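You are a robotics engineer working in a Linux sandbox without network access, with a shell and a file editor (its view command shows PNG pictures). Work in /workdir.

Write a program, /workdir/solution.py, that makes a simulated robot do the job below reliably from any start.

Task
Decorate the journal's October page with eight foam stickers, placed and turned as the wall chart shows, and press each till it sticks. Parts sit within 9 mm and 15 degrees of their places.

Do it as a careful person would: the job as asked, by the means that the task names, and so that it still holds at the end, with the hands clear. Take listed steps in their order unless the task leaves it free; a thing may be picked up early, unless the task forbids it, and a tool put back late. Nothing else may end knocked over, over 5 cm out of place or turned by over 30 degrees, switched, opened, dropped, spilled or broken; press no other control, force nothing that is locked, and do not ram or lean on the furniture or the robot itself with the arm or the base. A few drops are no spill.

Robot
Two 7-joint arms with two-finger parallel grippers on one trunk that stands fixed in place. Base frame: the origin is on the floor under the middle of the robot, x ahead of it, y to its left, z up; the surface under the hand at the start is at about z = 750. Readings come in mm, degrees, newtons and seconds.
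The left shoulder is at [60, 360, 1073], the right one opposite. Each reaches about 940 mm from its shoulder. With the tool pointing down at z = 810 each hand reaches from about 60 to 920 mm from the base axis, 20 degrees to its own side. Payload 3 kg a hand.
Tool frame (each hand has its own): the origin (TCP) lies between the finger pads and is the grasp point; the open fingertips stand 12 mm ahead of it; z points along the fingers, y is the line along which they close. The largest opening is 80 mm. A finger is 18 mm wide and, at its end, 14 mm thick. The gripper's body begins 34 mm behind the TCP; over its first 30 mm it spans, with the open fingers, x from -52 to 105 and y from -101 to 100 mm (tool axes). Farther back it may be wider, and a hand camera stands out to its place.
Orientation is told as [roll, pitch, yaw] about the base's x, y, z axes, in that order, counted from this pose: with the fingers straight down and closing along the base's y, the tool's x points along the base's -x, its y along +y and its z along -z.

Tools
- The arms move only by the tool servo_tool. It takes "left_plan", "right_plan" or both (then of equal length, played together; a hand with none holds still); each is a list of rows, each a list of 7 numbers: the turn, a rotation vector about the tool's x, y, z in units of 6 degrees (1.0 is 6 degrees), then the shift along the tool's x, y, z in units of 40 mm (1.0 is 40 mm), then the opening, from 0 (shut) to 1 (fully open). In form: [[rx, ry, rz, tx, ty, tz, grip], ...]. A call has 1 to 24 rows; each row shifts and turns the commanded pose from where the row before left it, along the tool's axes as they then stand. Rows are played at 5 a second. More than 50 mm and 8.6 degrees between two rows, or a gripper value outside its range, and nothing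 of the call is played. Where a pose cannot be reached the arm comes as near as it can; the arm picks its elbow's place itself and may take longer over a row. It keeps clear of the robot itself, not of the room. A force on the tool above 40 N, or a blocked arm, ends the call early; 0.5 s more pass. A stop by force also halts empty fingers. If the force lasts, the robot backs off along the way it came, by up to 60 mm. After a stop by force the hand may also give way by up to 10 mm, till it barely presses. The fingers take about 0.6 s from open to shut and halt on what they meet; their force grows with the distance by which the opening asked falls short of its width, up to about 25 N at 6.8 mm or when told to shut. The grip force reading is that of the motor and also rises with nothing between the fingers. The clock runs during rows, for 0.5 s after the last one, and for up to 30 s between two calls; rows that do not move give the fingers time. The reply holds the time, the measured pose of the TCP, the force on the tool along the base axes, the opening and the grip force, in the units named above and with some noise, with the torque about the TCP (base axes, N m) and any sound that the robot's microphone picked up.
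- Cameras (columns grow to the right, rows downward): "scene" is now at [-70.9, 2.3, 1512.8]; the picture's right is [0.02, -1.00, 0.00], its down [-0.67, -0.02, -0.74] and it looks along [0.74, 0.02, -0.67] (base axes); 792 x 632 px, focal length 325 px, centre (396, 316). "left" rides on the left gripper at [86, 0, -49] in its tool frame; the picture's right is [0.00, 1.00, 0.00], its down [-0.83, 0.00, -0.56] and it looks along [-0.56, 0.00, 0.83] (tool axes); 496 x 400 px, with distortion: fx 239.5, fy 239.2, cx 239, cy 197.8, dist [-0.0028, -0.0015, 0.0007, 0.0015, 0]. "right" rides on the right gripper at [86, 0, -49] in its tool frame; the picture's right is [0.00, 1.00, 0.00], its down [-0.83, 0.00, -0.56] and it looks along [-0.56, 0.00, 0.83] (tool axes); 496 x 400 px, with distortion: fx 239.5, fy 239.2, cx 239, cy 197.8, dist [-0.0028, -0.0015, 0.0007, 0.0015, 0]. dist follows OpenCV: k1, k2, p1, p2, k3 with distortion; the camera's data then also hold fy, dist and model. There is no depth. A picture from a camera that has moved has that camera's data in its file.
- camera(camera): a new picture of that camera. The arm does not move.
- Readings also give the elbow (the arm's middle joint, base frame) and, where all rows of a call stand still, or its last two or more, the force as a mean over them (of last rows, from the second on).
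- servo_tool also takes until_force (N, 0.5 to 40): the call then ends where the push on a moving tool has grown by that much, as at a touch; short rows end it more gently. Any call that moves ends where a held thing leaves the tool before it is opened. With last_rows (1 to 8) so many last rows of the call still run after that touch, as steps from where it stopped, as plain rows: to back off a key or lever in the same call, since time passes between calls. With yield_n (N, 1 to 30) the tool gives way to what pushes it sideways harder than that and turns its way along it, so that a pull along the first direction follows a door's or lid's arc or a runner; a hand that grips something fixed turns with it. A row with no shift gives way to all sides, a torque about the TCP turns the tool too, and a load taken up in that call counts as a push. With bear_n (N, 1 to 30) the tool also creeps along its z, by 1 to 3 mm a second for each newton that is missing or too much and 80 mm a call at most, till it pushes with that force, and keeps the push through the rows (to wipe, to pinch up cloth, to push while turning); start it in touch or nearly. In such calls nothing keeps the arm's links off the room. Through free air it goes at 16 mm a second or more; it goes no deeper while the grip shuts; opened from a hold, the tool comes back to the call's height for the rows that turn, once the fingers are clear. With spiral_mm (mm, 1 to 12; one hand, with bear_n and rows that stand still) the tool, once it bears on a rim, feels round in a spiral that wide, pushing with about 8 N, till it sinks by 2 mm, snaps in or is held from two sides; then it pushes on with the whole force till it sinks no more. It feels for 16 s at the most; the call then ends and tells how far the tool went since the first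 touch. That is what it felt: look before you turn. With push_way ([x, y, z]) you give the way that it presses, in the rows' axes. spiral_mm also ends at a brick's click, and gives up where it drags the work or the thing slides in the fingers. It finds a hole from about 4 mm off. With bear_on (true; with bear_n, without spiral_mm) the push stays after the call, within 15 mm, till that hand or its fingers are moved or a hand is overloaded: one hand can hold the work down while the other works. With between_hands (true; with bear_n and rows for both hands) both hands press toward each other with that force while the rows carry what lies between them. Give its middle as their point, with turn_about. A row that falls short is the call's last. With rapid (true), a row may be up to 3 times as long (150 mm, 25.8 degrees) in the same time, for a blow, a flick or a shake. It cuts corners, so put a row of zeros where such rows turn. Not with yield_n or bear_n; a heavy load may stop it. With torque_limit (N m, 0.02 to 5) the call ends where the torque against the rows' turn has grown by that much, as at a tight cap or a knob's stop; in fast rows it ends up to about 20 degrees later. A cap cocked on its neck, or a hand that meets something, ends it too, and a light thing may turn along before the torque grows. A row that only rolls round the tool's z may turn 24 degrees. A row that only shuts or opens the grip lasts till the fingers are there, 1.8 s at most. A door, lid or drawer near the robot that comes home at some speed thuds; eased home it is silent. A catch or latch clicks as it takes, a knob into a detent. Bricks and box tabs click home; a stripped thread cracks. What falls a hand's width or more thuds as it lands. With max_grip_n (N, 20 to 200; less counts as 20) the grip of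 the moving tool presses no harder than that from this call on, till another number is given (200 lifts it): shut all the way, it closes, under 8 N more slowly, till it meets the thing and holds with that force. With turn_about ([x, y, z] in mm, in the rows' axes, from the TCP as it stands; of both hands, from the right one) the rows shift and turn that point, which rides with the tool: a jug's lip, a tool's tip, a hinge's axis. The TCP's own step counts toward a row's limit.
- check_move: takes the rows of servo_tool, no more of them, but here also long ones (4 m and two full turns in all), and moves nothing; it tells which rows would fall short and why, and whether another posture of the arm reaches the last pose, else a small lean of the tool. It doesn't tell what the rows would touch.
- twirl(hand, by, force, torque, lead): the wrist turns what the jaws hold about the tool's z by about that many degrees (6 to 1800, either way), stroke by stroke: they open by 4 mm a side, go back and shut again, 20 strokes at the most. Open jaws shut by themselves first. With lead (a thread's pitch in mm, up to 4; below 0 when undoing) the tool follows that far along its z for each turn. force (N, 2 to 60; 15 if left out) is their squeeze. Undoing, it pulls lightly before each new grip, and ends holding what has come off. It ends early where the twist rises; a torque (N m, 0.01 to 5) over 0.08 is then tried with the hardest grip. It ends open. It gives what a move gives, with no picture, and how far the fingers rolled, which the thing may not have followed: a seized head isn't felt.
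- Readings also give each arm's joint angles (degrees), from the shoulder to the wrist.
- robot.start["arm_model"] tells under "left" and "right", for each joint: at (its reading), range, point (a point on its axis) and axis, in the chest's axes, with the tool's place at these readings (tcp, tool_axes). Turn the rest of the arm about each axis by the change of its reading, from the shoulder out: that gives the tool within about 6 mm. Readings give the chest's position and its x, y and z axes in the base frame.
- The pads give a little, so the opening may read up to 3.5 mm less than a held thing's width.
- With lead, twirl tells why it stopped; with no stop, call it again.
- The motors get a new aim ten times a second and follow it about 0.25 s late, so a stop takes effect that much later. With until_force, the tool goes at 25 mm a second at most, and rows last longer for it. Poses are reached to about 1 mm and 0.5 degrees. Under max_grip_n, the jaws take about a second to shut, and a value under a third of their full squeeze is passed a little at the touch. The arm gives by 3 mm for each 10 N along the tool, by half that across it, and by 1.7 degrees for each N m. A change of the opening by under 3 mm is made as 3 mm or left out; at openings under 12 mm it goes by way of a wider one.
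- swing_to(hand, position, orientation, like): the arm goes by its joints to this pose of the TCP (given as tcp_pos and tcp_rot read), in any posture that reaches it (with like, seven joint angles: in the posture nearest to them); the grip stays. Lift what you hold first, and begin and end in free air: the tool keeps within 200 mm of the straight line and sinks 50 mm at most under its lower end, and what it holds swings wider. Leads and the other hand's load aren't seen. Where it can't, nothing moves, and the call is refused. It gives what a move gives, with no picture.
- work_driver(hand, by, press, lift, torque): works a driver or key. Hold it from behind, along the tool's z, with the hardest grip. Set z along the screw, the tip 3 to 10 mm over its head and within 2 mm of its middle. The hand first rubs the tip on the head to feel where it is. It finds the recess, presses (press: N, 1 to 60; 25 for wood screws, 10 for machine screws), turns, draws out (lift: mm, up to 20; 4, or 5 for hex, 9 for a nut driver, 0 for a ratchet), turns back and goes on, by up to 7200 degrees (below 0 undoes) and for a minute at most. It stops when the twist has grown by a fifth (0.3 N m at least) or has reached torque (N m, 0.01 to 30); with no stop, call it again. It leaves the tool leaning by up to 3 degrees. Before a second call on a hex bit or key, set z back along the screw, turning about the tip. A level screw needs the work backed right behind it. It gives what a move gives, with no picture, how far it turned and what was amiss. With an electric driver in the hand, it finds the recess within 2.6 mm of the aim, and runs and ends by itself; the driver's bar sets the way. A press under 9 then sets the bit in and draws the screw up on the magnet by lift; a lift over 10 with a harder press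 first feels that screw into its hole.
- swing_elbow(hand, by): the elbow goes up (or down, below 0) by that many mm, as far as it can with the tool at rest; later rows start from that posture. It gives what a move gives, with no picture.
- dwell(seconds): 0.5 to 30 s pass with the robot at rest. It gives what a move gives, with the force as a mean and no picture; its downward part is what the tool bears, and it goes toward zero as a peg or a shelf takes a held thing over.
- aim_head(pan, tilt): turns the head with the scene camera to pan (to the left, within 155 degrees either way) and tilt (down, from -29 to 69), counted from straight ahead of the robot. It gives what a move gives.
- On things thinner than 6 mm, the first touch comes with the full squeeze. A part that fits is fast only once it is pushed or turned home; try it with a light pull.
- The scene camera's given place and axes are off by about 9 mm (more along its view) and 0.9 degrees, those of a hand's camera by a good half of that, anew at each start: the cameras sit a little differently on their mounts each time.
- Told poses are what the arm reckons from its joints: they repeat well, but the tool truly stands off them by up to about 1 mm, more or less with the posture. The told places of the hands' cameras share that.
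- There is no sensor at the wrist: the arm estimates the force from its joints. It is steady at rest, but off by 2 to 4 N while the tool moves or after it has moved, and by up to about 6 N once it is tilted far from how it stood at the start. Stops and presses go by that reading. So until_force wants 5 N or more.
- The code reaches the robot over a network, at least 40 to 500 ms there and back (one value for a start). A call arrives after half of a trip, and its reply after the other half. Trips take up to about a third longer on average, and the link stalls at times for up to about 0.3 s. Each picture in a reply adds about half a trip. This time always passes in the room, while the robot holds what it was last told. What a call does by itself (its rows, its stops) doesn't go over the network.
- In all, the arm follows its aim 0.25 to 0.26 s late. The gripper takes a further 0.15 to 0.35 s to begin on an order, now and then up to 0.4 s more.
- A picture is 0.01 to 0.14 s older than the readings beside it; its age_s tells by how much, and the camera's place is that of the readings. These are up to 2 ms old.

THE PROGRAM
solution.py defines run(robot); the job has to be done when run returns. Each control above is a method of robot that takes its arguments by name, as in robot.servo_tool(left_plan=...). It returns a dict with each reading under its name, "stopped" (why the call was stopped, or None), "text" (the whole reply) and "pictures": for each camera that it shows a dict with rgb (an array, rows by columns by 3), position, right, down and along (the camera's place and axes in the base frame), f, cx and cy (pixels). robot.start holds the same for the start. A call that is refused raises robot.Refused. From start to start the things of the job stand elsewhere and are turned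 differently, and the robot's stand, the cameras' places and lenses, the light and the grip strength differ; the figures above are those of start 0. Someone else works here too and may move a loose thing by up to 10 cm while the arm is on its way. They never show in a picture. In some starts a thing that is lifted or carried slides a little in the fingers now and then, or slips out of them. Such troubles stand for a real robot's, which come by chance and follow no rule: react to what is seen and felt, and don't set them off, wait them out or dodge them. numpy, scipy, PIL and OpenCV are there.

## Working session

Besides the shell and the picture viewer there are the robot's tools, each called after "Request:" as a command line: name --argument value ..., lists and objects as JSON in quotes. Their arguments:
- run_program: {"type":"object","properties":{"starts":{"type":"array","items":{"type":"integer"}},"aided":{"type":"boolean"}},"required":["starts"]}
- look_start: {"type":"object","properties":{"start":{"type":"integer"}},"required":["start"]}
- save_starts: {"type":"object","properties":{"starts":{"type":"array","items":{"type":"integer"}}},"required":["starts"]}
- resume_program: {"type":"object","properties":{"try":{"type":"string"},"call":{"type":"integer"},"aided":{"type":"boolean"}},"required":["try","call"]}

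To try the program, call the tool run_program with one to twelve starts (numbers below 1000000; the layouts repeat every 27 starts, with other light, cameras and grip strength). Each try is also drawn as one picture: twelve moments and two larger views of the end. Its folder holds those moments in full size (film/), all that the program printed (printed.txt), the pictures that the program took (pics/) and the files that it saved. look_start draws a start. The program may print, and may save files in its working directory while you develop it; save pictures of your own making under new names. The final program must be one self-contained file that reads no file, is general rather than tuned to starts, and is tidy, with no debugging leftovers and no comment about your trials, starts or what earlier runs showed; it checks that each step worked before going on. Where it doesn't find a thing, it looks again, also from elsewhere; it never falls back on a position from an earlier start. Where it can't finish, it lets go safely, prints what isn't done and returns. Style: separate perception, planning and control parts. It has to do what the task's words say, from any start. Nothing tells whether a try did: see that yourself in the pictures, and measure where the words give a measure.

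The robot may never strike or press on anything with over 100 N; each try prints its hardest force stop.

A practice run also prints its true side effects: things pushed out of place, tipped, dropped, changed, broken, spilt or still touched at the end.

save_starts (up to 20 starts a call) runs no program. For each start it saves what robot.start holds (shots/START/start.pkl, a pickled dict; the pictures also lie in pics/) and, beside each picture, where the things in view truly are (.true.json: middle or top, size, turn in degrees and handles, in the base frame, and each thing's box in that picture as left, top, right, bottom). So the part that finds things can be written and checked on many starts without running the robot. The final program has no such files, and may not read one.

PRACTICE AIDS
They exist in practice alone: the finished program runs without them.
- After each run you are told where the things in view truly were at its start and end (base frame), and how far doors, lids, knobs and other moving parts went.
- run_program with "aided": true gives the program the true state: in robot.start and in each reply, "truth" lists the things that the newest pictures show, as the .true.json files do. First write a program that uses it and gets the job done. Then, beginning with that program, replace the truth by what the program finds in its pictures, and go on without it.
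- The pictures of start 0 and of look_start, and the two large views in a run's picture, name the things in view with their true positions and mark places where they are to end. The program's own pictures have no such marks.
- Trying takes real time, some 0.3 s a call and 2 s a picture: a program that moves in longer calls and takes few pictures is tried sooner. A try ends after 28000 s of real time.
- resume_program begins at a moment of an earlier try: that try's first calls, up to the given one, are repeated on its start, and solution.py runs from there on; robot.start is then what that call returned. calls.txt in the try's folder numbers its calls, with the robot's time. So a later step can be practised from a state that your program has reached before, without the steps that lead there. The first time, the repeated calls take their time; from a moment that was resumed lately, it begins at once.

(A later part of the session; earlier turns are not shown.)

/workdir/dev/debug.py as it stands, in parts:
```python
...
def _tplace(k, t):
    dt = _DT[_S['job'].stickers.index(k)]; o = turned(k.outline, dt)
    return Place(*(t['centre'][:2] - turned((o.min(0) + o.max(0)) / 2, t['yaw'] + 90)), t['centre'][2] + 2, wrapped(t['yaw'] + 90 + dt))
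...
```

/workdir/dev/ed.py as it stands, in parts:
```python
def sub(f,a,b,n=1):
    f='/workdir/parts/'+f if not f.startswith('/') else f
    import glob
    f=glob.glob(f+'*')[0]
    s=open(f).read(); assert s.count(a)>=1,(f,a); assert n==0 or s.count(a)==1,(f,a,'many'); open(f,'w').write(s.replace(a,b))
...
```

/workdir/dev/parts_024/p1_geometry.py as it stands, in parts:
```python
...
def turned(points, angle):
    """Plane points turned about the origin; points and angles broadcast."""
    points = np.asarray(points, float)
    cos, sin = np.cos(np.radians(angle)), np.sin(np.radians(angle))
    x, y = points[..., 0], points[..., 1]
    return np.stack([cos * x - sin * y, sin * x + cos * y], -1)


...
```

```bash
cd /workdir && sed -n 331,700p parts/p8*; cat dev/debug.py
```

```text
        self.lost.add(sticker)
        place, view = self.hunt(sticker)
        self.lost.discard(sticker)
        home = desk.rack.homes.get(sticker)
        if home and place.z > RAIL_Z and place.lean < LEAST_LEAN:
            self.note_rack(view, place.carrying(Place(0, 0, 0, 0).relative_to(home)))
        desk.places[sticker] = desk.settled(sticker, place)
        if home and not within(place.offset_from(desk.rack.place.carrying(home)), (4.0, 8.0)):
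            del desk.rack.homes[sticker]

    def hunt(self, sticker):
        """Look for a sticker along its last way and all around; returns its place and a view."""
        desk, last = self.desk, self.desk.places[sticker].xy
        if self.vain_hunts[sticker] >= MOST_VAIN_HUNTS:
            raise Impasse("it wasn't found")
        likely = [*self.ways.get(sticker, []), last, desk.rack.place.xy, desk.page.xy]
        visited = []
        for point in chain(likely, places_to_look(last)):
            # The sticker sheets beyond the journal show the same pictures.
            if desk.page.inward(point)[1] > PAGE_SIZE[1] / 2 or any(
                    np.linalg.norm(point - other) < 80 for other in visited):
                continue
            visited.append(point)
            view = self.overview(point, PAGE_Z, 260.0 - 30.0 * self.vain_hunts[sticker])
            if view is None:
                continue
            planes = [Place(*point, (RAIL_Z + PAGE_Z) / 2, 0.0)]
            if np.linalg.norm(point - desk.rack.place.xy) < 130:
                planes += desk.rack.slopes()
            for side in (sticker.face, sticker.back):
                found = filter(None, (side.pattern.search(view, plane, 120) for plane in planes))
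                for seen in sorted(found, key=lambda seen: -seen.score)[:2]:
                    place = self.confirm(side.pattern, seen.place)
                    if place:
                        sticker.up = side
                        return place, view
        self.vain_hunts[sticker] += 1
        raise Impasse("it wasn't found")

    def confirm(self, pattern, place):
        """A sticker's place, height and lean from two near views, or None if it isn't there."""
        first = self.overview(place.xy, np.clip(place.z, TABLE_Z, RAIL_Z), 180.0)
        if first is None:
            return None
        arm = self.arms[self.working]
        poses = arm.pose + np.outer([40.0, -40.0], np.r_[heading(arm.pose[3] + 90.0), 0, 0, 0])
        self.go(arm, poses[pose_costs(arm.hand, poses, self.desk.obstacles).argmin()])
        views = [first, arm.look()]
        found = [pattern.search(view, place, 30, 30, leniency=0.15) for view in views]
        if not all(found):
            return None
        pixels = [[view.pixels(np.array(seen.place[:3]))] for view, seen in zip(views, found)]
        start = Place(*triangulate(views, pixels)[0], *found[0].place[3:])
        place, score = pattern.refine(views, start, free=Place._fields)
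        plausible = TABLE_Z - 2 < place.z < RAIL_Z + 40
        return place if plausible and score > pattern.sure_score else None

    def last_look(self, arm, sticker, limits):
        """From just above a sticker, measure its place once more."""
        expected = self.desk.places[sticker]
        seen = sticker.pattern.search(arm.look(), expected, 12, 30)
        if not (seen and within(seen.place.offset_from(expected), limits)):
            self.lost.add(sticker)
            raise Failure("it wasn't where it had been seen")
        return seen.place

    # --- handling ---

    def plan_move(self, sticker, most_cost):
        """The grip for a sticker's next move, and the resting place if the move ends at one."""
        desk, grips = self.desk, grip_contacts(sticker.up).copy()
        source, around = desk.gripping_place(sticker), desk.around(sticker)
        grips.span += 0.2 * source.lean
        at_source = {hand: self.with_change_of_arm(hand, self.penalties[sticker.up])
                     + picking_costs(hand, grips, source, around) for hand in HANDS}
        if sticker.up is sticker.back:
            at_end = dict.fromkeys(HANDS, toppling_costs(grips))
        elif desk.goal_is_free(sticker):
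            goal = desk.page.carrying(sticker.goal)
            at_end = {hand: laying_costs(hand, grips, goal, around) for hand in HANDS}
        else:
            raise Impasse("another sticker lies in its place")
        rests = desk.resting_places(sticker, self.lettering)
        return plan_transfer(grips, at_source, at_end, rests, around, most_cost)

    def discourage(self, side, grip, by):
        """Make like grips less welcome, should the sticker need moving again."""
        grips = grip_contacts(side)
        alike = np.abs(wrapped(2 * (grips.yaw - grip.yaw))) < 20
        self.penalties[side] += by * alike * (1 + 0.5 * (grips.tilt == grip.tilt))

    def transfer(self, sticker, most_cost):
        """Move a sticker a step on: to its goal, onto its back, or to where that can be done."""
        desk = self.desk
        (_, hand, grip), rest = self.plan_move(sticker, most_cost)
        end_on_page = rest.relative_to(desk.page) if rest else sticker.goal
        if on_rail(desk.places[sticker]) and not (grip.depth or self.arms[hand].touches):
            self.feel_page(hand, sticker)
        self.moves[sticker] += 1
        self.discourage(sticker.up, grip, 0.4)
        self.ways.pop(sticker, None)
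        self.pressed.clear()    # the fingers may brush any of them loose
        try:
            arm = self.pick(hand, sticker, grip)
        except Failure:
            self.discourage(sticker.up, grip, 1.2)
            raise
        arm.trail = [arm.pose]
        try:
            arm.follow([raised(arm.pose, 12.0 + grip.depth)], pace=4.0)
            if sticker.up is sticker.back and not rest:
                self.topple(arm, sticker, grip)
            else:
                self.lay(arm, sticker, grip, end_on_page)
        except Failure:
            desk.places[sticker] = Place(*arm.pose[:2], TABLE_Z + THICKNESS, 0.0)
            self.ways[sticker] = subdivided([*arm.trail, arm.pose], 20.0, 360.0)[::-1, :2]
            raise

    def feel_page(self, hand, sticker):
        """Touch the page at a free place, so that the hand can then skim closely over a rail."""
        for rest in self.desk.resting_places(sticker, self.lettering):
            pose = within_twist(hand, np.array([*rest.xy, PAGE_Z + TIP_REACH, rest.turn, 0.0]))
            if pose_costs(hand, pose[None], self.desk.obstacles)[0] < 1.0:
                arm = self.travel(hand, raised(pose, HOVER))
                arm.set_opening(15.0)
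                arm.set_down(pose)
                arm.follow([raised(pose, HOVER)])
                return

    def pick(self, hand, sticker, grip):
        desk = self.desk
        hover = contact_poses(hand, grip, desk.gripping_place(sticker))
        height = HOVER - min(grip.tilt, 0) + 0.4 * desk.places[sticker].lean
        arm = self.travel(hand, raised(hover, height))
        arm.set_opening(grip.span + 2 * PICK_PLAY)
        desk.places[sticker] = self.last_look(arm, sticker, (7.0, 12.0))
        # From here on, a step that goes wrong may leave the sticker anywhere.
        desk.rack.homes.pop(sticker, None)
        self.lost.add(sticker)
        place = desk.gripping_place(sticker)
        pose = contact_poses(hand, grip, place)
        if on_rail(place):
            arm.feel_down(raised(pose, arm.touch_height - (grip.depth or -0.7)), 11.0)
        else:
            arm.set_down(pose, 4.0 if desk.on_page(place) and not place.lean else 28.0)
        if arm.pose[2] > pose[2] + arm.touch_height + THICKNESS - 1.5:
            raise Failure("a finger came down on something")
        if not arm.grip(grip.width, SQUASH if grip.depth else 0.75 * SQUASH):
            raise Failure("the fingers didn't get hold of it")
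        return arm

    def carry(self, arm, pose):
        """Take a held sticker to a pose."""
        if arm.holding:
            self.go(arm, pose, pace=25.0)
        if not arm.holding:
            raise Failure("it slipped out of the fingers")

    def grip_as_held(self, arm, sticker, grip):
        """The grip as the camera shows it now; as it was, if the sticker doesn't show clearly."""
        hand = hand_place(arm.pose)
        turn = hand.turn - grip.yaw
        expected = Place(*(hand.xy - turned([grip.x, grip.y], turn)),
                         hand.z - tip_depth(grip.tilt) + THICKNESS + grip.depth, turn)
        squash = np.clip(arm.opening / grip.width, 0.7, 1.0)
        seen = grip.tilt > -15 and sticker.pattern.search(arm.look(), expected, 10, 36, squash)
        if not seen:
            return grip
        held, relative = grip.copy(), hand.relative_to(seen.place)
        held.x, held.y, held.yaw = relative.x, relative.y, relative.turn
        return held

    def topple(self, arm, sticker, grip):
        """Tip a held sticker past upright, low over the bare table, and let it fall on its back."""
        pose = plan_toppling(arm.hand, self.desk.bare_spots(sticker), self.desk.obstacles)
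        self.carry(arm, np.r_[pose[:4], grip.tilt])
        try:
            arm.follow([pose])
            arm.set_opening(grip.span + 2 * PICK_PLAY)
        finally:
            arm.follow([np.r_[raised(pose, 10.0)[:4], 0.0]])
        self.desk.places[sticker] = Place(*pose[:2], TABLE_Z + THICKNESS, 0.0)

    def lay(self, arm, sticker, grip, end_on_page):
        """Carry a held sticker to a place on the page, and let go of it there."""
        desk, hand = self.desk, arm.hand
        laying = contact_poses(hand, grip, desk.page.carrying(end_on_page))
        for distance in (115.0, 200.0):
            cost, pose = plan_view(hand, np.r_[desk.page.xy, PAGE_Z], distance, desk.obstacles,
                                   laying, steadiness=3.0)
            if np.isfinite(cost):
                self.carry(arm, pose)
                if self.note_page(arm.look()):
                    break
        around, grips = desk.around(sticker), np.rec.array([tuple(grip)], CONTACT)
        for end in [desk.page.carrying(end_on_page), *desk.resting_places(sticker, self.lettering)]:
            if np.isfinite(laying_costs(hand, grips, end, around)[0]):
                break
        else:
            raise Failure("there is no place to lay it with this grip")
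        self.carry(arm, raised(contact_poses(hand, grip, end), 15.0))
        held = self.grip_as_held(arm, sticker, grip)
        if np.isfinite(pose_costs(hand, contact_poses(hand, held, end)[None], desk.obstacles)[0]):
            grip = held
        pose = contact_poses(hand, grip, end)
        lift = LIFTS[release_costs(grips, pose[None], around).argmin()]
        if lift:
            arm.feel_down(raised(pose, arm.touch_height + lift), 4.0)
        else:
            arm.set_down(pose)
        arm.set_opening(grip.span + 2 * RELEASE_PLAY)
        desk.places[sticker] = end
        self.lost.discard(sticker)
        arm.follow([raised(arm.pose, 10.0)], pace=5.0)
        arm.set_opening(arm.asked_opening + 12.0)    # in case it still hangs on a pad
        arm.follow([raised(arm.pose, 12.0)], pace=12.0)

    def press(self, sticker):
        """Press a sticker onto the page with the shut fingertips."""
        place, contacts, costs = self.desk.places[sticker], press_contacts(), {}
        for hand, arm in self.arms.items():
            poses = raised(contact_poses(hand, contacts, place), THICKNESS)
            costs[hand] = (self.with_change_of_arm(hand, contacts.cost)
                           + pose_costs(hand, poses, self.desk.obstacles)
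                           + 0.002 * np.abs(poses[:, 3] - arm.pose[3]))
        cost, hand, contact = cheapest(costs, contacts)
        if not np.isfinite(cost):
            raise Failure("the fingers can't get at it")
        hover = raised(contact_poses(hand, contact, place), HOVER - min(contact.tilt, 0))
        arm = self.travel(hand, hover)
        place = self.last_look(arm, sticker, (6.0, 10.0))
        arm.set_opening(0.0)
        top = raised(contact_poses(hand, contact, place), THICKNESS)
        if arm.press_down(top, PRESS_FORCE, PRESS_SECONDS) < 0.8 * PRESS_FORCE:
            raise Failure("it wasn't pressed hard enough")

    # --- the steps of the job ---

    def offset(self, sticker):
        """How far a sticker is from its goal, by what was last seen."""
        return self.desk.places[sticker].offset_from(self.desk.page.carrying(sticker.goal))

    def lies_at_goal(self, sticker, limits):
        flat = sticker.up is sticker.face and not self.desk.places[sticker].lean
        return flat and within(self.offset(sticker), limits)

    def give_up_step(self, sticker, failure):
        self.troubles[sticker] = str(failure)
        self.let_go()

    def bring_to_goal(self, sticker, most_cost):
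        """Look and move a sticker in turn, until it is seen to lie at its goal."""
        for moves_left in range(MOVES_IN_A_ROW, -1, -1):
            try:
                self.locate(sticker)
                limits = CLOSE_ENOUGH if self.moves[sticker] < 3 else GOOD_ENOUGH
                if self.lies_at_goal(sticker, limits):
                    self.placed.add(sticker)
                    return
                if not moves_left or self.moves[sticker] >= MOST_MOVES:
                    raise Impasse("it couldn't be brought to its place")
                self.transfer(sticker, most_cost)
            except Failure as failure:
                self.give_up_step(sticker, failure)
                if isinstance(failure, Impasse):
                    return

    def fasten(self, sticker):
        """Press a placed sticker; after a press that didn't work, look for it and press anew."""
        for attempt in range(3):
            try:
                if attempt:
                    self.locate(sticker)
                if self.lies_at_goal(sticker, TOLERANCE):
                    self.press(sticker)
                    self.pressed.add(sticker)
                return
            except Failure as failure:
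                self.give_up_step(sticker, failure)

    def inspect(self):
        """Look at the page, and strike off the stickers that aren't at their goals any more."""
        for sticker in [sticker for sticker in self.stickers if sticker in self.placed]:
            try:
                self.locate(sticker)
                if not self.lies_at_goal(sticker, np.add(GOOD_ENOUGH, 1.0)):
                    raise Failure("it was shifted from its place")
            except Failure as failure:
                self.troubles[sticker] = str(failure)
                self.placed.discard(sticker)
                self.pressed.discard(sticker)

    def decorate(self):
        for _ in range(ROUNDS):
            for most_cost, sticker in product((CLEAR_COST, CLEAR_COST, np.inf), self.stickers):
                if sticker not in self.placed:
                    self.bring_to_goal(sticker, most_cost)
            for sticker in self.stickers:
                if sticker in self.placed - self.pressed:
                    self.fasten(sticker)
            self.inspect()
            if len(self.pressed) == len(self.stickers):
                return

    def let_go(self):
        """Free the working hand: set down what it holds, and lift it off the desk."""
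        arm = self.arms.get(self.working)
        if arm is None:
            return
        if arm.holding:
            arm.shift(DOWN * (arm.pose[2] - TABLE_Z), 3.0, rest=0, until_force=6.0)
            arm.shift(-DOWN, 1.0)
        if arm.asked_opening > 0.0:
            arm.set_opening(max(arm.asked_opening, arm.opening) + SQUASH + 2 * RELEASE_PLAY)
        arm.shift(-DOWN * max(CARRY_Z - arm.pose[2], 0.0), 10.0)

    def withdraw(self):
        self.let_go()
        self.park()

    def report(self):
        for sticker in self.stickers:
            if sticker in self.pressed:
                distance, turn = self.offset(sticker)
                print(f"Done: {sticker.name}, off by {distance:.1f} mm and {turn:.0f} degrees.")
            else:
                trouble = self.troubles.get(sticker, "it wasn't placed and pressed")
                print(f"Not done: {sticker.name}: {trouble}.")


def run(robot):
    job = Job(robot)
    try:
        job.prepare()
        job.decorate()
    except Failure as failure:
        print(f"The job was given up: {failure}.")
    try:
        job.withdraw()
    except Failure as failure:
        print(f"The hands couldn't be parked: {failure}.")
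    job.report()


# ---- development logging ----
import pickle, time, traceback
_LOG = open('log.txt', 'w')
_S = {'t': 0.0, 'truth': {}, 'fresh': {}, 'n': 0, 'depth': 0, 'job': None, 'calls': 0}
_NAMES = ['ice cream', 'donut', 'ice lolly', 'macaron', 'strawberry', 'cupcake', 'cheesecake', 'chocolate cake']
np.set_printoptions(linewidth=200, suppress=True, precision=1)
def _log(*a):
    print('%6.1f c%-4d' % (_S['t'], _S['calls']), '  ' * _S['depth'], *a, file=_LOG, flush=True)
def _name(k):
    j = _S['job']
    return _NAMES[j.stickers.index(k)] if j and k in j.stickers else '?'
def _fmt(v):
    if isinstance(v, Sticker): return _name(v)
    if isinstance(v, Place): return '(%.1f %.1f %.1f %.1f' % tuple(v[:4]) + (' lean %.0f %.0f)' % v[4:] if v.lean else ')')
    if isinstance(v, Arm): return v.hand
    if isinstance(v, np.record): return '<x%.1f y%.1f yaw%.0f t%.0f d%.1f o%.1f w%.1f c%.1f>' % tuple(v)
    if isinstance(v, np.recarray): return 'contacts'
    if isinstance(v, np.ndarray): return str(v) if v.size < 7 else 'arr'
    if isinstance(v, (float, np.floating)): return '%.2f' % v
    if isinstance(v, (tuple, list)): return '[' + ' '.join(map(_fmt, v[:8])) + ']'
    if isinstance(v, (View, Pattern, Obstacles)): return type(v).__name__
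    if isinstance(v, dict): return 'dict'
    return str(v)
def _trace(cls, name, enter=True, after=None):
    inner = getattr(cls, name)
    def outer(self, *a, **k):
        if enter: _log(name, *map(_fmt, a)); _S['depth'] += 1
        try:
            r = inner(self, *a, **k)
        except Exception as e:
            _log('!!', name, type(e).__name__, e); raise
        finally:
            if enter: _S['depth'] -= 1
        if after: _log(' ' + name, *([] if enter else map(_fmt, a)), '->', _fmt(r), after(self, r, *a))
        return r
    setattr(cls, name, outer)
def _true(k, place):
    t = _S['fresh'].get('foam %s sticker' % _name(k))
    if not t: return ''
    p = _tplace(k, t); a = _S['job'].arms[_S['job'].working]
    return 'TRUE %s tilt %s err(hand axes) %s %.0f' % (_fmt(p), t['tilt'], turned(place.xy - p.xy, -a.pose[3]), wrapped(place.turn - p.turn))
_DT = [-10, 0, 20, 0, 0, -20, 0, 20]
def _tplace(k, t):
    dt = _DT[_S['job'].stickers.index(k)]; o = turned(k.outline, dt)
    return Place(*(t['centre'][:2] - turned((o.min(0) + o.max(0)) / 2, t['yaw'] + 90)), t['centre'][2] + 2, wrapped(t['yaw'] + 90 + dt))
def _armstate(a): return '%s pose %s F %s open %.1f asked %.1f sq %.1f elbow %s' % (a.hand, a.pose, a.force, a.opening, a.asked_opening, a.squeeze, np.int32(a.joints))
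for _n in ('prepare', 'bring_to_goal', 'fasten', 'inspect', 'transfer', 'pick', 'lay', 'press', 'let_go', 'withdraw', 'hunt'): _trace(Job, _n)
_trace(Job, 'calibrate', False, lambda s, r, a: '%s bias %s' % (np.round(a.mount, 2), a.biases[-1]))
_trace(Job, 'locate', False, lambda s, r, k: 'off %s %s' % (_fmt(s.offset(k)), _true(k, r)))
_trace(Job, 'stickers_around', False, lambda s, r, p: len(r))
_trace(Job, 'confirm', False, lambda s, r, k, p: '')
_trace(Job, 'last_look', False, lambda s, r, a, k, l: _true(k, r))
_trace(Job, 'grip_as_held', False, lambda s, r, a, k, g: _true(k, hand_place(a.pose)))
_trace(Job, 'note_rack', False, lambda s, r, *a: '%s rails %s' % (_fmt(s.desk.rack.place), s.desk.rack.rails))
_trace(Job, 'note_page', False, lambda s, r, *a: '%s %s %s' % (s.working, _fmt(s.desk.page), [(t['centre'], t['yaw']) for n, t in _S['fresh'].items() if n == 'bullet journal']))
for _n in ('grip', 'press_down', 'feel_down', 'swing_home'): _trace(Arm, _n, False, lambda s, r, *a: _armstate(s))
_note, _look, _play, _init, _plan = Arm.note, Arm.look, Arm.play, Job.__init__, plan_transfer
def _n2(self, reply):
    _S['t'] = reply.get('t', _S['t']); _S['truth'].update({t['name']: t for t in reply.get('truth') or []}); _note(self, reply); self.elbow = reply[self.hand + '_elbow']
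Arm.note = _n2
def _p2(self, steps, **o):
    _S['calls'] += -(-len(steps) // 24)
    r = _play(self, steps, **o)
    if r and 'as was asked' not in r: _log('STOP', r[:70], _armstate(self))
    return r
Arm.play = _p2
def _l2(self):
    _S['calls'] += 1
    robot = self.robot
    class Tap:
        def camera(_, **k):
            r = robot.camera(**k); _S['fresh'] = {t['name']: t for t in r.get('truth') or []}; return r
    self.robot = Tap()
    try: v = _look(self)
    finally: self.robot = robot
    print(self.hand, self.biases[-1].round(2).tolist(), self.pose.round(0).tolist(), file=_BIAS, flush=True)
    return v
_BIAS = open('bias.txt', 'w')
Arm.look = _l2
def _i2(self, robot):
    _init(self, robot); _S['job'] = self
Job.__init__ = _i2
def plan_transfer(*a):
    r = _plan(*a); _log('plan', _fmt(r)); return r
```

```bash
cd /workdir && cat dev/t_gq.py dev/t_plan2.py dev/t_far.py dev/ed.py dev/sum.sh dev/grips.py dev/knock.py dev/fin.py; ls runs | tail -5; ls runs/$(ls runs | tail -1)
```

```text
exec(open('/workdir/dev/lib.py').read())
M,chart=run_chart('/workdir/runs/024_start1011'); S,L=chart
print('       ',' '.join('%4d'%y for y in range(0,180,6)))
for s,n in zip(S,NAMES):
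    G=grip_contacts(s)
    w=[np.ptp(turned(s.outline,-y)[:,1]) for y in range(0,180,6)]
    print(n[:5],'w',' '.join('%4.1f'%x for x in w))
    for t,d in ((0,0),(-20,0),(0,5)):
        g=G[(G.tilt==t)&(G.depth==d)][:30]
        print('%4d/%d '%(t,d),' '.join('%4.1f'%min(x,99) for x in g.cost-tilt_cost(t)+0.25*d))
exec(open('/workdir/dev/lib.py').read())
import time, json
v=newview('runs/011_start2/chart.pkl'); st,lett=read_chart(v,find_chart_frame(v))
t0=time.time(); G={k:grip_contacts(k) for k in st}; print('grips %.1fs'%(time.time()-t0))
P0=np.load('view/pts0.npy'); P0=P0[(P0[:,2]>773)&(P0[:,0]<760)&((P0[:,1]>20)|(P0[:,1]<-200))]
DT=[-10,0,20,0,0,-20,0,20]
def layout(s):
    T={}
    for f in glob.glob(f'shots/{s}/pics/*.true.json'):
        for t in json.load(open(f))['things']: T[t['name']]=t
    for n,ref in (('pink highlighter cap',(675,135)),('grey fineliner cap',(704,147)),('thermal printer',(642,-280)),('magenta gel pen cap',(658,103)),('black fineliner cap',(669,79))):
        if n in T: d=np.array(T[n]['centre'][:2])-ref; break
    S=[T.get('foam %s sticker'%n) for n in NAMES]
    return d,S
REL=np.array([(68,0),(-60,56),(0,56),(68,56),(-60,0),(-60,-56),(0,0),(0,-56.)])
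for s in map(int,sys.argv[1:]) if len(sys.argv)>1 else range(27):
    d,S=layout(s); j=[i for i,t in enumerate(S) if t]
    if not j: print(s,'no truth'); continue
    j=j[0]; yaw=S[j]['yaw']+90; c=np.array(S[j]['centre'][:2])-turned(REL[j],yaw)
    rack=at_height(c+turned(grid(np.arange(-75,85,1.5),np.arange(-80,80,1.5)).reshape(-1,2),yaw),787.)
    D=Desk(Obstacles(np.r_[P0+np.r_[d,0],rack]),Place(605+d[0],230+d[1],757.,0))
    D.places={k:Place(*(c+turned(r-(turned(k.outline,dt).min(0)+turned(k.outline,dt).max(0))/2,yaw)),782.,yaw+dt) for k,r,dt in zip(st,REL,DT)}; D.rack=Rack(D.places)
    for k,n in zip(st,NAMES):
        txt=n[:5]+':'; keep=dict(D.places)
        for slope in (D.rack.slopes()[1],D.rack.slopes()[3]):
          for turn in range(0,360,45):
            p=slope._replace(turn=turn); low=p.on_face(turned(k.outline,turn))[:,2].min(); z=p.z+RACK_FLOOR_Z+4*p.tipping[2,2]-low
            dd=max((778-z+5.2)/0.839,2+turned(k.outline,turn-D.rack.place.turn)[:,0].min()*-0.766*(z+(z-758)<778))
            p=p._replace(z=z); xy=p.xy+(dd-12)*heading(D.rack.place.turn); p=p._replace(x=xy[0],y=xy[1])
            D.places={k:p}; p=D.gripping_place(k)
            try:
                ch,end=plan_transfer(G[k],{h:0 for h in HANDS},p,D.page.carrying(k.goal),D.resting_places(k,lett)[:10],D.around(k),np.inf)
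                txt+=' %s%.0f/%.0f:%.0f(%.0f)'%(ch.hand[0].upper(),ch.contact.tilt,ch.contact.depth,ch.cost,ch.contact.cost)
            except Failure: txt+=' FAIL'
          txt+=' |'
        D.places=keep; print(txt)
exec(open('/workdir/dev/lib.py').read())
import os
def world(s,run='024'):
    d=f'/workdir/runs/{run}_start{s}'; c=f'/workdir/view/w{s}.pkl'
    M,(S,L)=run_chart(d)
    if not os.path.exists(c): pickle.dump(run_points(d),open(c,'wb'))
    import re
    T=open(d+'/log.txt').read()
    pg=[float(x) for x in re.search(r'note_page View -> True \w+ \((.*?)\)',T)[1].split()]
    rk=[float(x) for x in re.search(r'note_rack View \(.*?\) -> None \((.*?)\)',T)[1].split()]
    D=Desk(Obstacles(pickle.load(open(c,'rb'))),Place(*pg))
    REL=np.array([(68,0),(-60,56),(0,56),(68,56),(-60,0),(-60,-56),(0,0),(0,-56.)])+[5.5,0]; DT=[-10,0,20,0,0,-20,0,20]
    D.places={k:Place(*(rk[:2]+turned(r-(turned(k.outline,dt).min(0)+turned(k.outline,dt).max(0))/2,rk[3])),782.,rk[3]+dt) for k,r,dt in zip(S,REL,DT)}; D.rack=Rack(D.places)
    return D,S,L
if __name__=='__main__':
  for s,k,p in ((1005,0,(874.7,-57.4,767.3,2.3,-5,41)),(1008,0,(853.3,-44.5,767.7,13.5,-14,40)),(1008,3,(834.2,9.1,763.8,85.1,-13,31)),(1011,0,(842.1,-24.4,767.4,-8.2,2,42)),(1013,0,(881.8,10.7,761,-16.9,-1,18))):
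    D,S,L=world(s); k=S[k]; D.places[k]=Place(*p); src=D.gripping_place(k); G=grip_contacts(k.up); A=D.around(k); print(s,np.round(src))
    for h in HANDS:
        c=picking_costs(h,G,src,A); P=contact_poses(h,G,src); ok=G.depth==0
        r=reach_costs(h,P); gap=clearances(h,P,D.obstacles); al=np.abs(heading(P[:,3])@[src.lean_x,src.lean_y])<15
        i=(c+G.cost).argmin(); print('  ',h,'reachable',np.sum(ok&np.isfinite(r)),'aligned',np.sum(ok&al&np.isfinite(r)),'gaps',np.sort(gap[ok&al&np.isfinite(r)])[-3:],'best',G[i].yaw,G[i].tilt,c[i]+G.cost[i], 'lay',[round(laying_costs(h,G[i:i+1],x,A)[0],1) for x in D.resting_places(k,L)[:10]])
def sub(f,a,b,n=1):
    f='/workdir/parts/'+f if not f.startswith('/') else f
    import glob
    f=glob.glob(f+'*')[0]
    s=open(f).read(); assert s.count(a)>=1,(f,a); assert n==0 or s.count(a)==1,(f,a,'many'); open(f,'w').write(s.replace(a,b))
def between(f,start,end,new):
    import glob
    f=glob.glob('/workdir/parts/'+f+'*')[0]
    s=open(f).read(); i=s.index(start); j=s.index(end,i) if end else len(s); open(f,'w').write(s[:i]+new+s[j:])
#!/bin/bash
# sum.sh RUN : short summary of each try of a run
for d in /workdir/runs/$1_*; do echo "== ${d##*/} $(head -1 $d/fin.txt 2>/dev/null) | $(sed -n 2p $d/fin.txt 2>/dev/null | cut -c1-160)"; python3 /workdir/dev/brief.py $d/log.txt '!! (lay|pick|press|hunt|park|travel|plan|prepare|withdraw|let_go)|  hunt| hunt [a-z]+( [a-z]+)?$|swing' | cut -c1-${2:-110} | head -${3:-14}; done
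import sys,re,glob
# every pick of some runs: sticker, source z, grip, outcome
rows=[]
for run in sys.argv[1:]:
  for d in sorted(glob.glob('/workdir/runs/%s_*'%run)):
    try: L=open(d+'/log.txt').read().split('\n')
    except: continue
    cur=None
    for l in L:
        m=re.search(r' pick (left|right) ([a-z ]+) (<.*>)',l)
        if m: cur=dict(d=d[-14:],t=l.split()[0],hand=m[1],name=m[2],grip=m[3],src='',res='ok',sq='',held=''); rows.append(cur); continue
        if cur is None: continue
        m=re.search(r'last_look .* -> \((.*?)\).*err\(hand axes\) (\[.*?\])',l)
        if m and not cur['src']: cur['src']=m[1]; cur['err']=re.sub(' +',' ',m[2])
        m=re.search(r' grip .*open ([\d.]+) asked ([\d.]+) sq ([\d.]+)',l)
        if m: cur['sq']='%s/%s'%(m[1],m[3])
        m=re.search(r'grip_as_held .* -> (<.*?>)',l)
        if m: cur['held']=' '.join(m[1][1:].split()[:3])
        m=re.search(r'!! (pick|lay) \w+ (.*)',l)
        if m: cur['res']=m[1]+':'+m[2][-0:][:28]; cur=None
        elif 'bring_to_goal' in l or ' fasten' in l: cur=None
rows.sort(key=lambda r:(r['name'],float(r['src'].split()[2])<775 if r['src'] else 0,float(re.search(r'yaw(-?\d+)',r['grip'])[1])))
for r in rows: print(r['d'][:3]+r['d'][-5:],r['t'],r['name'][:6],r['hand'][0],r['grip'],' '.join(r['src'].split()[2:]),r.get('err',''),r['sq'],'|',r['held'],'|',r['res'])

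def _survey(job, pose):
    """page and stickers relative to it, from a fixed pose of the left hand"""
    arm = job.travel('left', pose); v = arm.look()
    if not job.note_page(v): return None
    out = {}
    for k in job.stickers:
        if job.desk.on_page(job.desk.places[k]):
            s = k.pattern.search(v, job.desk.places[k], 14, 30)
            if s: job.desk.places[k] = s.place; out[k] = s.place.relative_to(job.desk.page)
    return out

def _knock(job, sign, pace=45.0):
    """knock the journal along x; returns each sticker's slip"""
    desk = job.desk; arm = job.arms['left']
    job.see_page(); arm.set_opening(80)
    def watch(): return aimed_poses(np.r_[desk.page.xy, PAGE_Z], 215.0, [0.0], [20.0])[0]
    before = _survey(job, watch()); p0 = desk.page
    start = desk.page.outward([-sign * (105 + 9 + 62), 55.0])
    at = np.r_[start, TABLE_Z + 12 + 2.0, 0.0, 0.0]
    job.travel('left', raised(at, 50)); arm.set_opening(0.0); arm.follow([raised(at, 10)]); arm.follow([at], 4.0)
    stop = arm.shift(np.r_[sign * 80.0 * heading(desk.page.turn), 0], pace, rest=0)
    arm.shift(np.r_[-sign * 8.0, 0, 0], 8); arm.shift(-DOWN * 50, 25); arm.set_opening(80)
    desk.page_moved_to(Place(p0.x + sign * 20, *p0[1:])); job.see_page()
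    after = _survey(job, watch())
    slips = {k: (after[k].xy - before[k].xy, wrapped(after[k].turn - before[k].turn)) for k in before if k in after}
    return slips, 'page moved %s %.1f %s' % (desk.page.xy - p0.xy, desk.page.turn - p0.turn, stop or '')

_run = run
def run(robot):
    _run(robot); job = _S['job']; out = open('fin.txt', 'w')
    print('t %.0f' % _S['t'], 'moves', [job.moves[k] for k in job.stickers], file=out, flush=True)
    try:
        slips, text = _knock(job, -1)
        print(text, ' '.join('%s %.1f' % (_name(k)[:5], np.linalg.norm(s[0])) for k, s in slips.items()), file=out, flush=True)
        job.see_page(); job.withdraw()
    except Exception as e:
        print('knock failed', repr(e), file=out, flush=True)
024_start1012
024_start1013
024_start1014
024_start1015
024_start1016
bias.txt
calls.txt
film
film.png
fin.txt
log.txt
pics
printed.txt
solution.py
```

```bash
cd /workdir && cat dev/lib.py && python3 - <<'E'
exec(open('/workdir/dev/ed.py').read())
sub('/workdir/dev/debug.py',"""    if isinstance(v, (View, Pattern, Obstacles)): return type(v).__name__""","""    if isinstance(v, Pattern): return v.layer
    if isinstance(v, (View, Obstacles)): return type(v).__name__""")
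sub('/workdir/dev/debug.py',"""    p = _tplace(k, t); a""","""    if k.up is k.back or t['tilt'] > 90: return 'TRUE back %s yaw %s tilt %s' % (t['centre'], t['yaw'], t['tilt'])
    p = _tplace(k, t); a""")
sub('/workdir/dev/debug.py',"o = turned(k.outline, dt)","o = turned(k.face.outline, dt)")
sub('/workdir/dev/debug.py',"'withdraw', 'hunt')","'withdraw', 'hunt', 'topple', 'feel_page')")
E
sed -i 's/grip_contacts(s)/grip_contacts(s.face)/' dev/t_gq.py; python3 dev/t_gq.py
```

```text
import glob, pickle, sys
exec(''.join(open(f).read() for f in sorted(glob.glob('/workdir/parts/p*.py'))))
STARTS=(0,2,3,6,8,9,10,14,19,21,24,28)
NAMES=['ice cream','donut','ice lolly','macaron','strawberry','cupcake','cheesecake','chocolate cake']
def oldview(f,hand,mount=np.zeros(4)):
    p=pickle.load(open(f,'rb')); L=p['last']
    R=Rotation.from_euler('xyz',L[hand+'_tcp_rot'],degrees=True).as_matrix()@np.diag([-1.,1,-1])
    v=View(p,L[hand+'_grip_width'],mount); v.truth={t['name']:t for t in p['truth'] or []}
    return v
def chart_of(s):
    for t in (s,s+4,0):
        if t not in STARTS: continue
        v=oldview(f'/workdir/runs/010_start{t}/chartC.pkl','left'); c=find_chart_frame(v)
        if c is not None: return v,c,read_chart(v,c)
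np.set_printoptions(linewidth=200,suppress=True,precision=2)
def newview(f,mount=np.zeros(4)):
    p,tcp,axes,op,truth,pose=pickle.load(open(f,'rb'))
    v=View(p,op,mount); v.truth={t['name']:t for t in truth or []}; v.pose=pose; return v
import json
def picview(f,opening=80.,mount=np.zeros(4)):
    p=json.load(open(f[:-4]+'.json')); p['rgb']=cv2.imread(f)[...,::-1]
    C=np.array([p['right'],p['down'],p['along']]); s,c=np.sin(np.radians(34.2)),np.cos(np.radians(34.2))
    axes=C.T@np.array([[0,1,0],[-c,0,-s],[-s,0,c]])
    v=View(p,opening,mount)
    v.pose=np.r_[v.tcp,bearing(axes[:2,1])-90,np.degrees(np.arcsin(axes[2,0]))]; return v
def run_chart(d):
    """mounts and chart of a run folder"""
    M={}; chart=None
    for h in HANDS:
        for f in [f for f in sorted(glob.glob(f'{d}/pics/*_{h}.png')) if '/000_' not in f][:8]:
            v=picview(f)
            if v.pose[4]>-40: break
            if h not in M:
                mk={s:pad_marks(v,s) for s in (-1,1)}; m=measure_mount(v,mk) if all(mk.values()) else None
                if m is not None: M[h]=m
            if h=='left' and v.tcp[0]>800 and chart is None:
                c=find_chart_frame(v); chart=read_chart(v,c) if c is not None else None
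        M.setdefault(h,np.zeros(4))
    return M,chart
def run_pics(d):
    import os
    return sorted((f for f in glob.glob(d+'/pics/*.png') if '/000_' not in f),key=lambda f:int(os.path.basename(f).split('_')[0]))
def run_mounts(d):
    import re
    return {m.group(1):np.array(m.group(2).split(),float) for m in (re.search(r'calibrate (\w+) -> None \[([^\]]*)\]',l) for l in open(d+'/log.txt')) if m}
def run_points(d):
    M=run_mounts(d); P=[]
    for h in HANDS:
        V=[v for v in (picview(f,80,M[h]) for f in run_pics(d)[:30] if f.endswith(h+'.png')) if abs(v.pose[4]-10)<1.5 and v.pose[2]>1000 and abs(v.pose[3])<2][:5]
        P.append(stereo_points(V))
    return np.concatenate(P)
           0    6   12   18   24   30   36   42   48   54   60   66   72   78   84   90   96  102  108  114  120  126  132  138  144  150  156  162  168  174
ice c w 42.0 42.5 43.2 44.8 46.0 47.3 48.5 49.1 49.3 49.0 48.3 49.1 49.5 49.3 48.6 47.5 46.7 47.9 48.6 48.9 48.8 48.4 47.5 46.2 44.8 44.2 43.2 41.9 41.3 41.8
   0/0   1.9  3.0  3.6  5.7  7.0  5.1  4.9  3.0  2.0  1.5  0.5  2.1  3.9  3.6  3.6  1.1  0.2  1.5  4.2  2.4  3.0  4.3  3.2  3.4  3.7  4.7  4.5  2.0  0.8  1.8
 -20/0   1.9  4.4  5.1  4.3  4.9  7.3  6.1  4.6  2.2  1.8  1.0  2.5  6.2  3.6  4.1  1.6  0.6  2.1  4.5  2.9  4.3  4.4  3.3  3.3  4.3  4.1  3.5  2.4  1.5  1.7
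   0/5   1.9  3.0  3.6  5.7  7.0  5.1  4.9  3.0  2.0  1.5  0.5  2.1  3.9  3.6  3.6  1.1  0.2  1.5  4.2  2.4  3.0  4.3  3.2  3.4  3.7  4.7  4.5  2.0  0.8  1.8
donut w 32.0 32.5 32.7 32.9 33.1 33.7 34.0 34.2 34.2 34.0 33.7 33.1 32.7 32.4 31.9 31.0 30.7 30.0 29.3 28.7 29.0 29.3 29.5 29.7 29.8 30.0 30.1 30.2 30.8 31.6
   0/0   2.6  2.1  1.6  1.1  1.1  2.0  1.7  1.0  1.2  1.8  2.3  1.7  2.0  3.0  3.2  2.7  3.5  2.8  1.1  0.2  0.8  1.5  1.2  1.0  1.0  0.9  1.2  0.9  1.9  3.2
 -20/0   3.2  2.7  1.9  1.4  1.4  2.4  2.0  1.2  1.3  2.0  2.6  2.5  2.7  4.0  3.2  3.0  3.9  2.1  1.2  0.5  1.3  2.0  1.5  1.2  1.1  1.1  1.4  1.2  1.9  3.3
   0/5   2.6  2.1  1.6  1.1  1.1  2.0  1.7  1.0  1.2  1.8  2.3  1.7  2.0  3.0  3.2  2.7  3.5  2.8  1.1  0.2  0.8  1.5  1.2  1.0  1.0  0.9  1.2  0.9  1.9  3.2
ice l w 31.0 31.8 32.3 32.5 32.6 32.4 32.1 32.1 32.1 32.0 32.3 32.7 33.0 33.0 32.9 32.5 31.8 30.9 29.8 28.4 27.8 28.7 29.3 29.8 30.2 30.3 30.2 30.0 29.9 30.6
   0/0   2.9  3.0  2.8  1.9  1.5  1.3  0.4  0.4  0.3  0.3  1.0  2.0  1.8  1.4  2.4  3.8  5.0  6.0  4.8  1.5  0.2  1.9  3.3  2.8  2.4  1.6  1.6  0.9  0.3  1.4
 -20/0   2.8  4.1  3.5  2.1  1.6  1.4  0.8  0.6  0.6  0.6  1.0  2.4  1.9  1.5  2.8  5.7  6.7  4.3  3.3  1.6  0.6  2.0  3.9  3.6  2.7  1.6  1.6  1.2  0.6  1.4
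   0/5   2.9  3.0  2.8  1.9  1.5  1.3  0.4  0.4  0.3  0.3  1.0  2.0  1.8  1.4  2.4  3.8  5.0  6.0  4.8  1.5  0.2  1.9  3.3  2.8  2.4  1.6  1.6  0.9  0.3  1.4
macar w 23.5 25.4 28.5 31.4 34.0 36.3 38.2 39.8 41.1 42.1 42.6 42.9 43.0 43.5 43.7 43.5 44.2 44.6 44.4 43.8 42.9 41.7 40.0 38.1 36.4 34.7 32.7 30.4 27.9 25.1
   0/0  -0.2  4.1 13.7 20.2 22.9 24.7 20.1 10.8  7.2  4.9  3.3  2.0  0.9  1.4  1.6  0.2  1.3  2.0  3.1  4.6  6.1  9.6 10.8 11.7 15.3 22.3 19.9 17.2 13.6  3.9
 -20/0   0.5  2.2  5.4  9.1 13.8 19.8 23.9 26.1 30.1 13.1  5.0  2.4  1.0  1.4  1.9  0.6  1.7  2.1  4.3 10.5  9.8 11.4 21.0 25.1 20.1 18.1 13.5  8.8  5.3  2.1
   0/5  -0.2  4.1 13.7 20.2 22.9 24.7 20.1 10.8  7.2  4.9  3.3  2.0  0.9  1.4  1.6  0.2  1.3  2.0  3.1  4.6  6.1  9.6 10.8 11.7 15.3 22.3 19.9 17.2 13.6  3.9
straw w 25.5 25.5 25.2 24.7 24.5 24.9 25.6 26.1 26.7 27.8 28.9 29.7 30.4 30.7 30.7 30.5 30.4 30.0 29.3 28.3 27.2 26.8 26.3 25.7 25.0 24.8 24.7 25.0 25.4 25.6
   0/0   1.2  1.7  1.5  0.5  0.3  1.3  3.0  3.9  3.7  4.7  5.1  4.1  2.8  1.9  1.2  1.4  2.5  3.8  4.9  4.0  2.8  3.2  3.4  2.6  1.2  0.4  0.3  0.8  1.8  1.4
 -20/0   1.1  1.8  1.9  0.9  0.6  1.7  2.9  3.5  3.6  5.1  6.3  6.2  4.0  2.4  1.2  1.6  3.4  4.6  4.0  3.4  2.8  3.6  3.9  2.6  1.2  0.6  0.5  1.2  1.9  1.4
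   0/5   1.2  1.7  1.5  0.5  0.3  1.3  3.0  3.9  3.7  4.7  5.1  4.1  2.8  1.9  1.2  1.4  2.5  3.8  4.9  4.0  2.8  3.2  3.4  2.6  1.2  0.4  0.3  0.8  1.8  1.4
cupca w 26.5 25.6 25.5 26.0 27.2 28.1 28.9 30.3 31.6 32.7 33.5 34.0 34.1 33.9 33.4 32.5 31.8 30.9 30.0 30.6 31.3 31.8 32.0 32.2 32.3 32.1 31.6 30.7 29.6 28.2
   0/0   4.6  1.4  0.8  2.0  4.8  6.2  5.9  6.4  6.7  5.8  4.4  2.9  1.6  2.7  3.3  3.6  3.1  1.4  0.1  1.4  2.8  2.5  1.6  1.1  1.8  3.3  4.8  6.2  7.7  8.2
 -20/0   3.6  2.2  1.0  1.8  4.5  7.3  7.7  6.1  5.3  5.4  7.4  3.1  1.8  3.1  4.8  4.0  2.6  1.3  0.5  1.5  3.1  2.8  1.8  1.1  2.2  4.0  8.6  8.2  6.6  5.2
   0/5   4.6  1.4  0.8  2.0  4.8  6.2  5.9  6.4  6.7  5.8  4.4  2.9  1.6  2.7  3.3  3.6  3.1  1.4  0.1  1.4  2.8  2.5  1.6  1.1  1.8  3.3  4.8  6.2  7.7  8.2
chees w 27.5 28.6 30.0 31.2 32.3 33.1 33.6 34.0 34.1 33.9 33.5 32.8 31.9 30.7 29.2 27.5 26.0 24.3 23.4 22.5 21.9 21.5 21.2 22.0 23.1 24.1 25.2 26.1 26.8 27.3
   0/0   4.0  5.4  6.7  6.0  5.1  4.0  2.8  1.9  1.5  2.5  3.7  5.3  6.9  8.9 11.6  9.2  7.9  6.9  5.9  3.9  2.5  0.8  0.4  2.2  5.5  6.8  6.4  5.9  5.1  4.4
 -20/0   3.5  4.2  6.1  7.4  8.6  7.5  4.2  2.2  1.5  2.9  6.3 11.2 13.5 11.0  8.9  7.2  6.5  6.2  4.9  3.1  2.5  1.3  0.8  1.8  3.1  4.7  7.3  8.1  7.1  4.7
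   0/5   4.0  5.4  6.7  6.0  5.1  4.0  2.8  1.9  1.5  2.5  3.7  5.3  6.9  8.9 11.6  9.2  7.9  6.9  5.9  3.9  2.5  0.8  0.4  2.2  5.5  6.8  6.4  5.9  5.1  4.4
choco w 30.5 30.1 29.8 29.6 29.0 28.2 27.1 25.7 24.5 24.8 24.9 24.9 24.8 24.5 24.6 25.0 26.4 27.5 28.5 29.6 30.5 31.3 31.8 32.2 32.4 32.2 31.8 31.1 31.1 30.9
   0/0   2.3  2.1  3.0  4.1  5.2  6.5  4.7  2.1  0.7  1.2  1.4  1.5  1.2  0.5  0.7  1.3  3.2  5.5  6.7  6.0  5.1  3.9  2.8  2.0  1.4  2.0  1.7  0.9  1.5  2.1
 -20/0   2.7  2.4  3.1  5.9  6.3  4.4  3.2  1.7  0.7  1.4  1.6  1.7  1.5  0.8  0.9  1.1  2.4  3.7  5.8  8.5  7.6  6.3  3.9  2.4  1.5  2.2  2.3  1.3  1.6  2.4
   0/5   2.3  2.1  3.0  4.1  5.2  6.5  4.7  2.1  0.7  1.2  1.4  1.5  1.2  0.5  0.7  1.3  3.2  5.5  6.7  6.0  5.1  3.9  2.8  2.0  1.4  2.0  1.7  0.9  1.5  2.1
```

```bash
cd /workdir && python3 dev/grips.py 020 021 022 023 024 | awk '{print}' | sed 's/<x[^ ]* y[^ ]* //' | cut -c1-150 > view/grips.txt; wc -l view/grips.txt; grep -v '| ok$' view/grips.txt | cut -c1-140
```

```text
257 view/grips.txt
ns/art99 2375.2 cheese r yaw132 t14 d0.0 o21.1 w21.1 c1.0> 782.0 4.0 [-0.9 -1.9] 17.8/3.5 |  | lay:it slipped out of the finger
unstart0 2326.5 cheese l yaw222 t0 d0.0 o34.0 w34.0 c0.7> 761.0 57.9 [-0.9 -0.6]  |  | pick:a finger came down on someth
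unstart0 2378.9 cheese l yaw222 t8 d0.0 o34.1 w34.0 c0.8> 761.0 58.9 [-0.8 -0.6]  |  | pick:a finger came down on someth
unstart0 2399.1 cheese l yaw222 t-8 d0.0 o34.0 w34.0 c0.9> 761.0 58.0 [-1. -0.9]  |  | pick:a finger came down on someth
s/0rt108 1955.5 chocol r yaw90 t25 d0.0 o24.8 w24.7 c2.4> 782.0 11.4 [-1. -0.2] 16.9/0.0 |  | pick:the fingers didn't get hold 
/02t1010 579.3 cupcak r yaw108 t0 d5.0 o33.6 w30.6 c-1.1> 782.0 -30.8 [-0.3 -0.6] 21.8/18.1 |  | pick:the fingers didn't get hold 
/02t1010 624.9 cupcak r yaw108 t8 d5.0 o33.5 w30.6 c-1.0> 782.0 -31.2 [-0.3 -0.9] 22.1/17.9 |  | pick:the fingers didn't get hold 
/02t1012 761.7 cupcak l yaw318 t0 d0.0 o37.3 w32.7 c1.5>    |  | pick:it wasn't where it had been 
s/0rt108 1824.4 cupcak l yaw66 t0 d0.0 o34.0 w33.9 c2.7> 761.0 1.0 [ 1.3 -0.5] 27.7/0.0 |  | pick:the fingers didn't get hold 
/02t1008 477.1 cupcak r yaw66 t-8 d0.0 o34.0 w33.9 c3.1> 761.0 -0.7 [-4.3 -0.7] 28.1/0.1 |  | pick:the fingers didn't get hold 
/02t1008 516.4 cupcak r yaw66 t0 d0.0 o34.0 w34.0 c2.9> 761.0 28.8 [-4.3 -0.2] 25.3/0.2 |  | pick:the fingers didn't get hold 
/02t1008 550.5 cupcak r yaw66 t-8 d0.0 o34.0 w33.9 c3.1> 761.0 64.8 [-4.2 0.9] 25.9/0.0 |  | pick:the fingers didn't get hold 
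/02t1008 772.1 cupcak l yaw66 t20 d0.0 o34.0 w34.0 c4.4> 761.0 -1.7 [ 2.3 -0.7] 29.0/2.9 |  | lay:it slipped out of the finger
/02t1012 642.1 cupcak r yaw66 t-8 d0.0 o34.0 w33.9 c3.0> 761.0 1.0 [1.2 0.7] 25.2/0.7 |  | pick:the fingers didn't get hold 
/02t1009 1048.7 cupcak l yaw72 t-8 d0.0 o34.6 w34.3 c1.7> 761.0 -10.0 [ 1.5 -1.1]  |  | pick:a finger came down on someth
/02t1012 681.8 cupcak l yaw246 t0 d0.0 o34.0 w33.9 c2.8> 761.0 46.2 [0.4 1.1] 25.2/0.1 |  | pick:the fingers didn't get hold 
/02t1012 725.2 cupcak l yaw246 t8 d0.0 o34.0 w33.9 c2.9> 761.0 116.0 [1.7 0.5] 25.2/0.0 |  | pick:the fingers didn't get hold 
/02t1009 981.4 cupcak l yaw252 t0 d0.0 o34.6 w34.4 c1.5> 761.0 -1.0 [0.3 0.7]  |  | pick:a finger came down on someth
/02t1009 1019.0 cupcak l yaw252 t8 d0.0 o34.6 w34.3 c1.6> 761.0 1.7 [0.6 1.2]  |  | pick:the left arm was stopped: st
/02t1009 1086.0 cupcak l yaw252 t0 d0.0 o34.6 w34.4 c1.5> 761.0 -10.3 [0.1 0.8]  |  | pick:a finger came down on someth
/02t1002 198.0 donut r yaw114 t0 d0.0 o28.8 w28.8 c0.2> 784.1 0.9 [-1.7 0.2] 24.8/3.3 |  | lay:the right arm was stopped: s
/02t1009 183.4 donut l yaw324 t8 d0.0 o29.9 w29.9 c0.8> 782.0 -7.6 [1. 1.] 26.5/2.6 |  | lay:the left arm was stopped: st
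/02t1005 94.5 ice cr r yaw54 t-25 d2.5 o51.8 w48.1 c3.4> 782.0 -3.3 [-2.3 0.7] 38.6/0.1 |  | pick:the fingers didn't get hold 
/02t1008 77.1 ice cr r yaw60 t-20 d2.5 o48.2 w45.1 c1.9> 782.0 8.7 [-5.6 -0.6] 35.2/0.0 |  | pick:the fingers didn't get hold 
/02t1011 91.0 ice cr r yaw60 t-14 d2.5 o51.3 w48.2 c0.6> 782.0 -12.7 [-2.2 1.1] 39.4/0.0 |  | pick:the fingers didn't get hold 
/02t1013 88.5 ice cr l yaw150 t25 d2.5 o47.0 w44.0 c4.9> 782.0 -8.5 [0.9 0.6] 34.9/0.1 |  | pick:the fingers didn't get hold 
unstart0 1863.7 ice cr l yaw282 t8 d0.0 o48.0 w47.4 c1.9> 761.0 60.5 [-2. 0.4] 37.6/10.1 |  | lay:it slipped out of the finger
/02t1012 289.9 ice lo r yaw60 t0 d5.0 o35.3 w32.3 c-0.4> 782.0 23.5 [1.5 0.6] 27.4/4.8 |  | lay:the right arm was stopped: s
s/0rt108 620.0 ice lo r yaw66 t-14 d5.0 o32.7 w32.7 c1.5>    |  | pick:it wasn't where it had been 
ns/art99 697.3 ice lo r yaw72 t-14 d5.0 o32.9 w32.8 c0.9> 782.0 24.1 [ 0.3 -1.3] 33.3/18.4 |  | pick:the fingers didn't get hold 
s/0rt108 4708.5 ice lo r yaw120 t8 d0.0 o28.0 w27.9 c0.3> 782.0 11.6 [-1. 0.7] 24.5/3.4 |  | lay:it slipped out of the finger
/02t1015 315.5 ice lo l yaw240 t0 d5.0 o35.3 w32.3 c-0.3> 782.0 17.0 [0.7 0.4] 27.5/5.1 |  | lay:the left arm was stopped: st
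/02t1009 446.6 macaro l yaw0 t-14 d0.0 o23.5 w23.5 c1.0> 782.0 -6.4 [1.9 0.1] 20.5/3.8 |  | lay:the left arm was stopped: st
/02t1008 299.3 macaro r yaw60 t-20 d2.5 o45.6 w42.5 c4.3> 782.0 19.1 [-4.8 0.5] 33.5/0.0 |  | pick:the fingers didn't get hold 
s/0rt108 1614.6 macaro r yaw180 t25 d0.0 o23.5 w23.5 c1.8> 782.0 -8.5 [0.6 0.7] 15.8/0.5 |  | pick:the fingers didn't get hold 
s/0rt108 1656.0 macaro r yaw186 t25 d0.0 o25.1 w24.2 c3.4> 782.0 -10.4 [0. 1.4] 16.6/0.0 |  | pick:the fingers didn't get hold 
/02t1009 517.9 macaro l yaw66 t8 d0.0 o43.1 w43.0 c2.1> 754.0 87.5 [1.2 0.4]  |  | pick:a finger came down on someth
/02t1009 688.3 macaro l yaw66 t14 d0.0 o43.0 w43.0 c2.5> 754.0 89.1 [ 0.9 -0.1]  |  | pick:a finger came down on someth
/02t1009 614.0 macaro l yaw246 t-8 d0.0 o43.1 w43.0 c2.2> 754.0 90.0 [1.9 0.1]  |  | pick:a finger came down on someth
unstart6 2768.1 strawb l yaw204 t0 d0.0 o25.9 w25.8 c0.4> 761.0 21.2 [ 1.3 -0. ] 16.2/22.2 |  | lay:it slipped out of the finger
```

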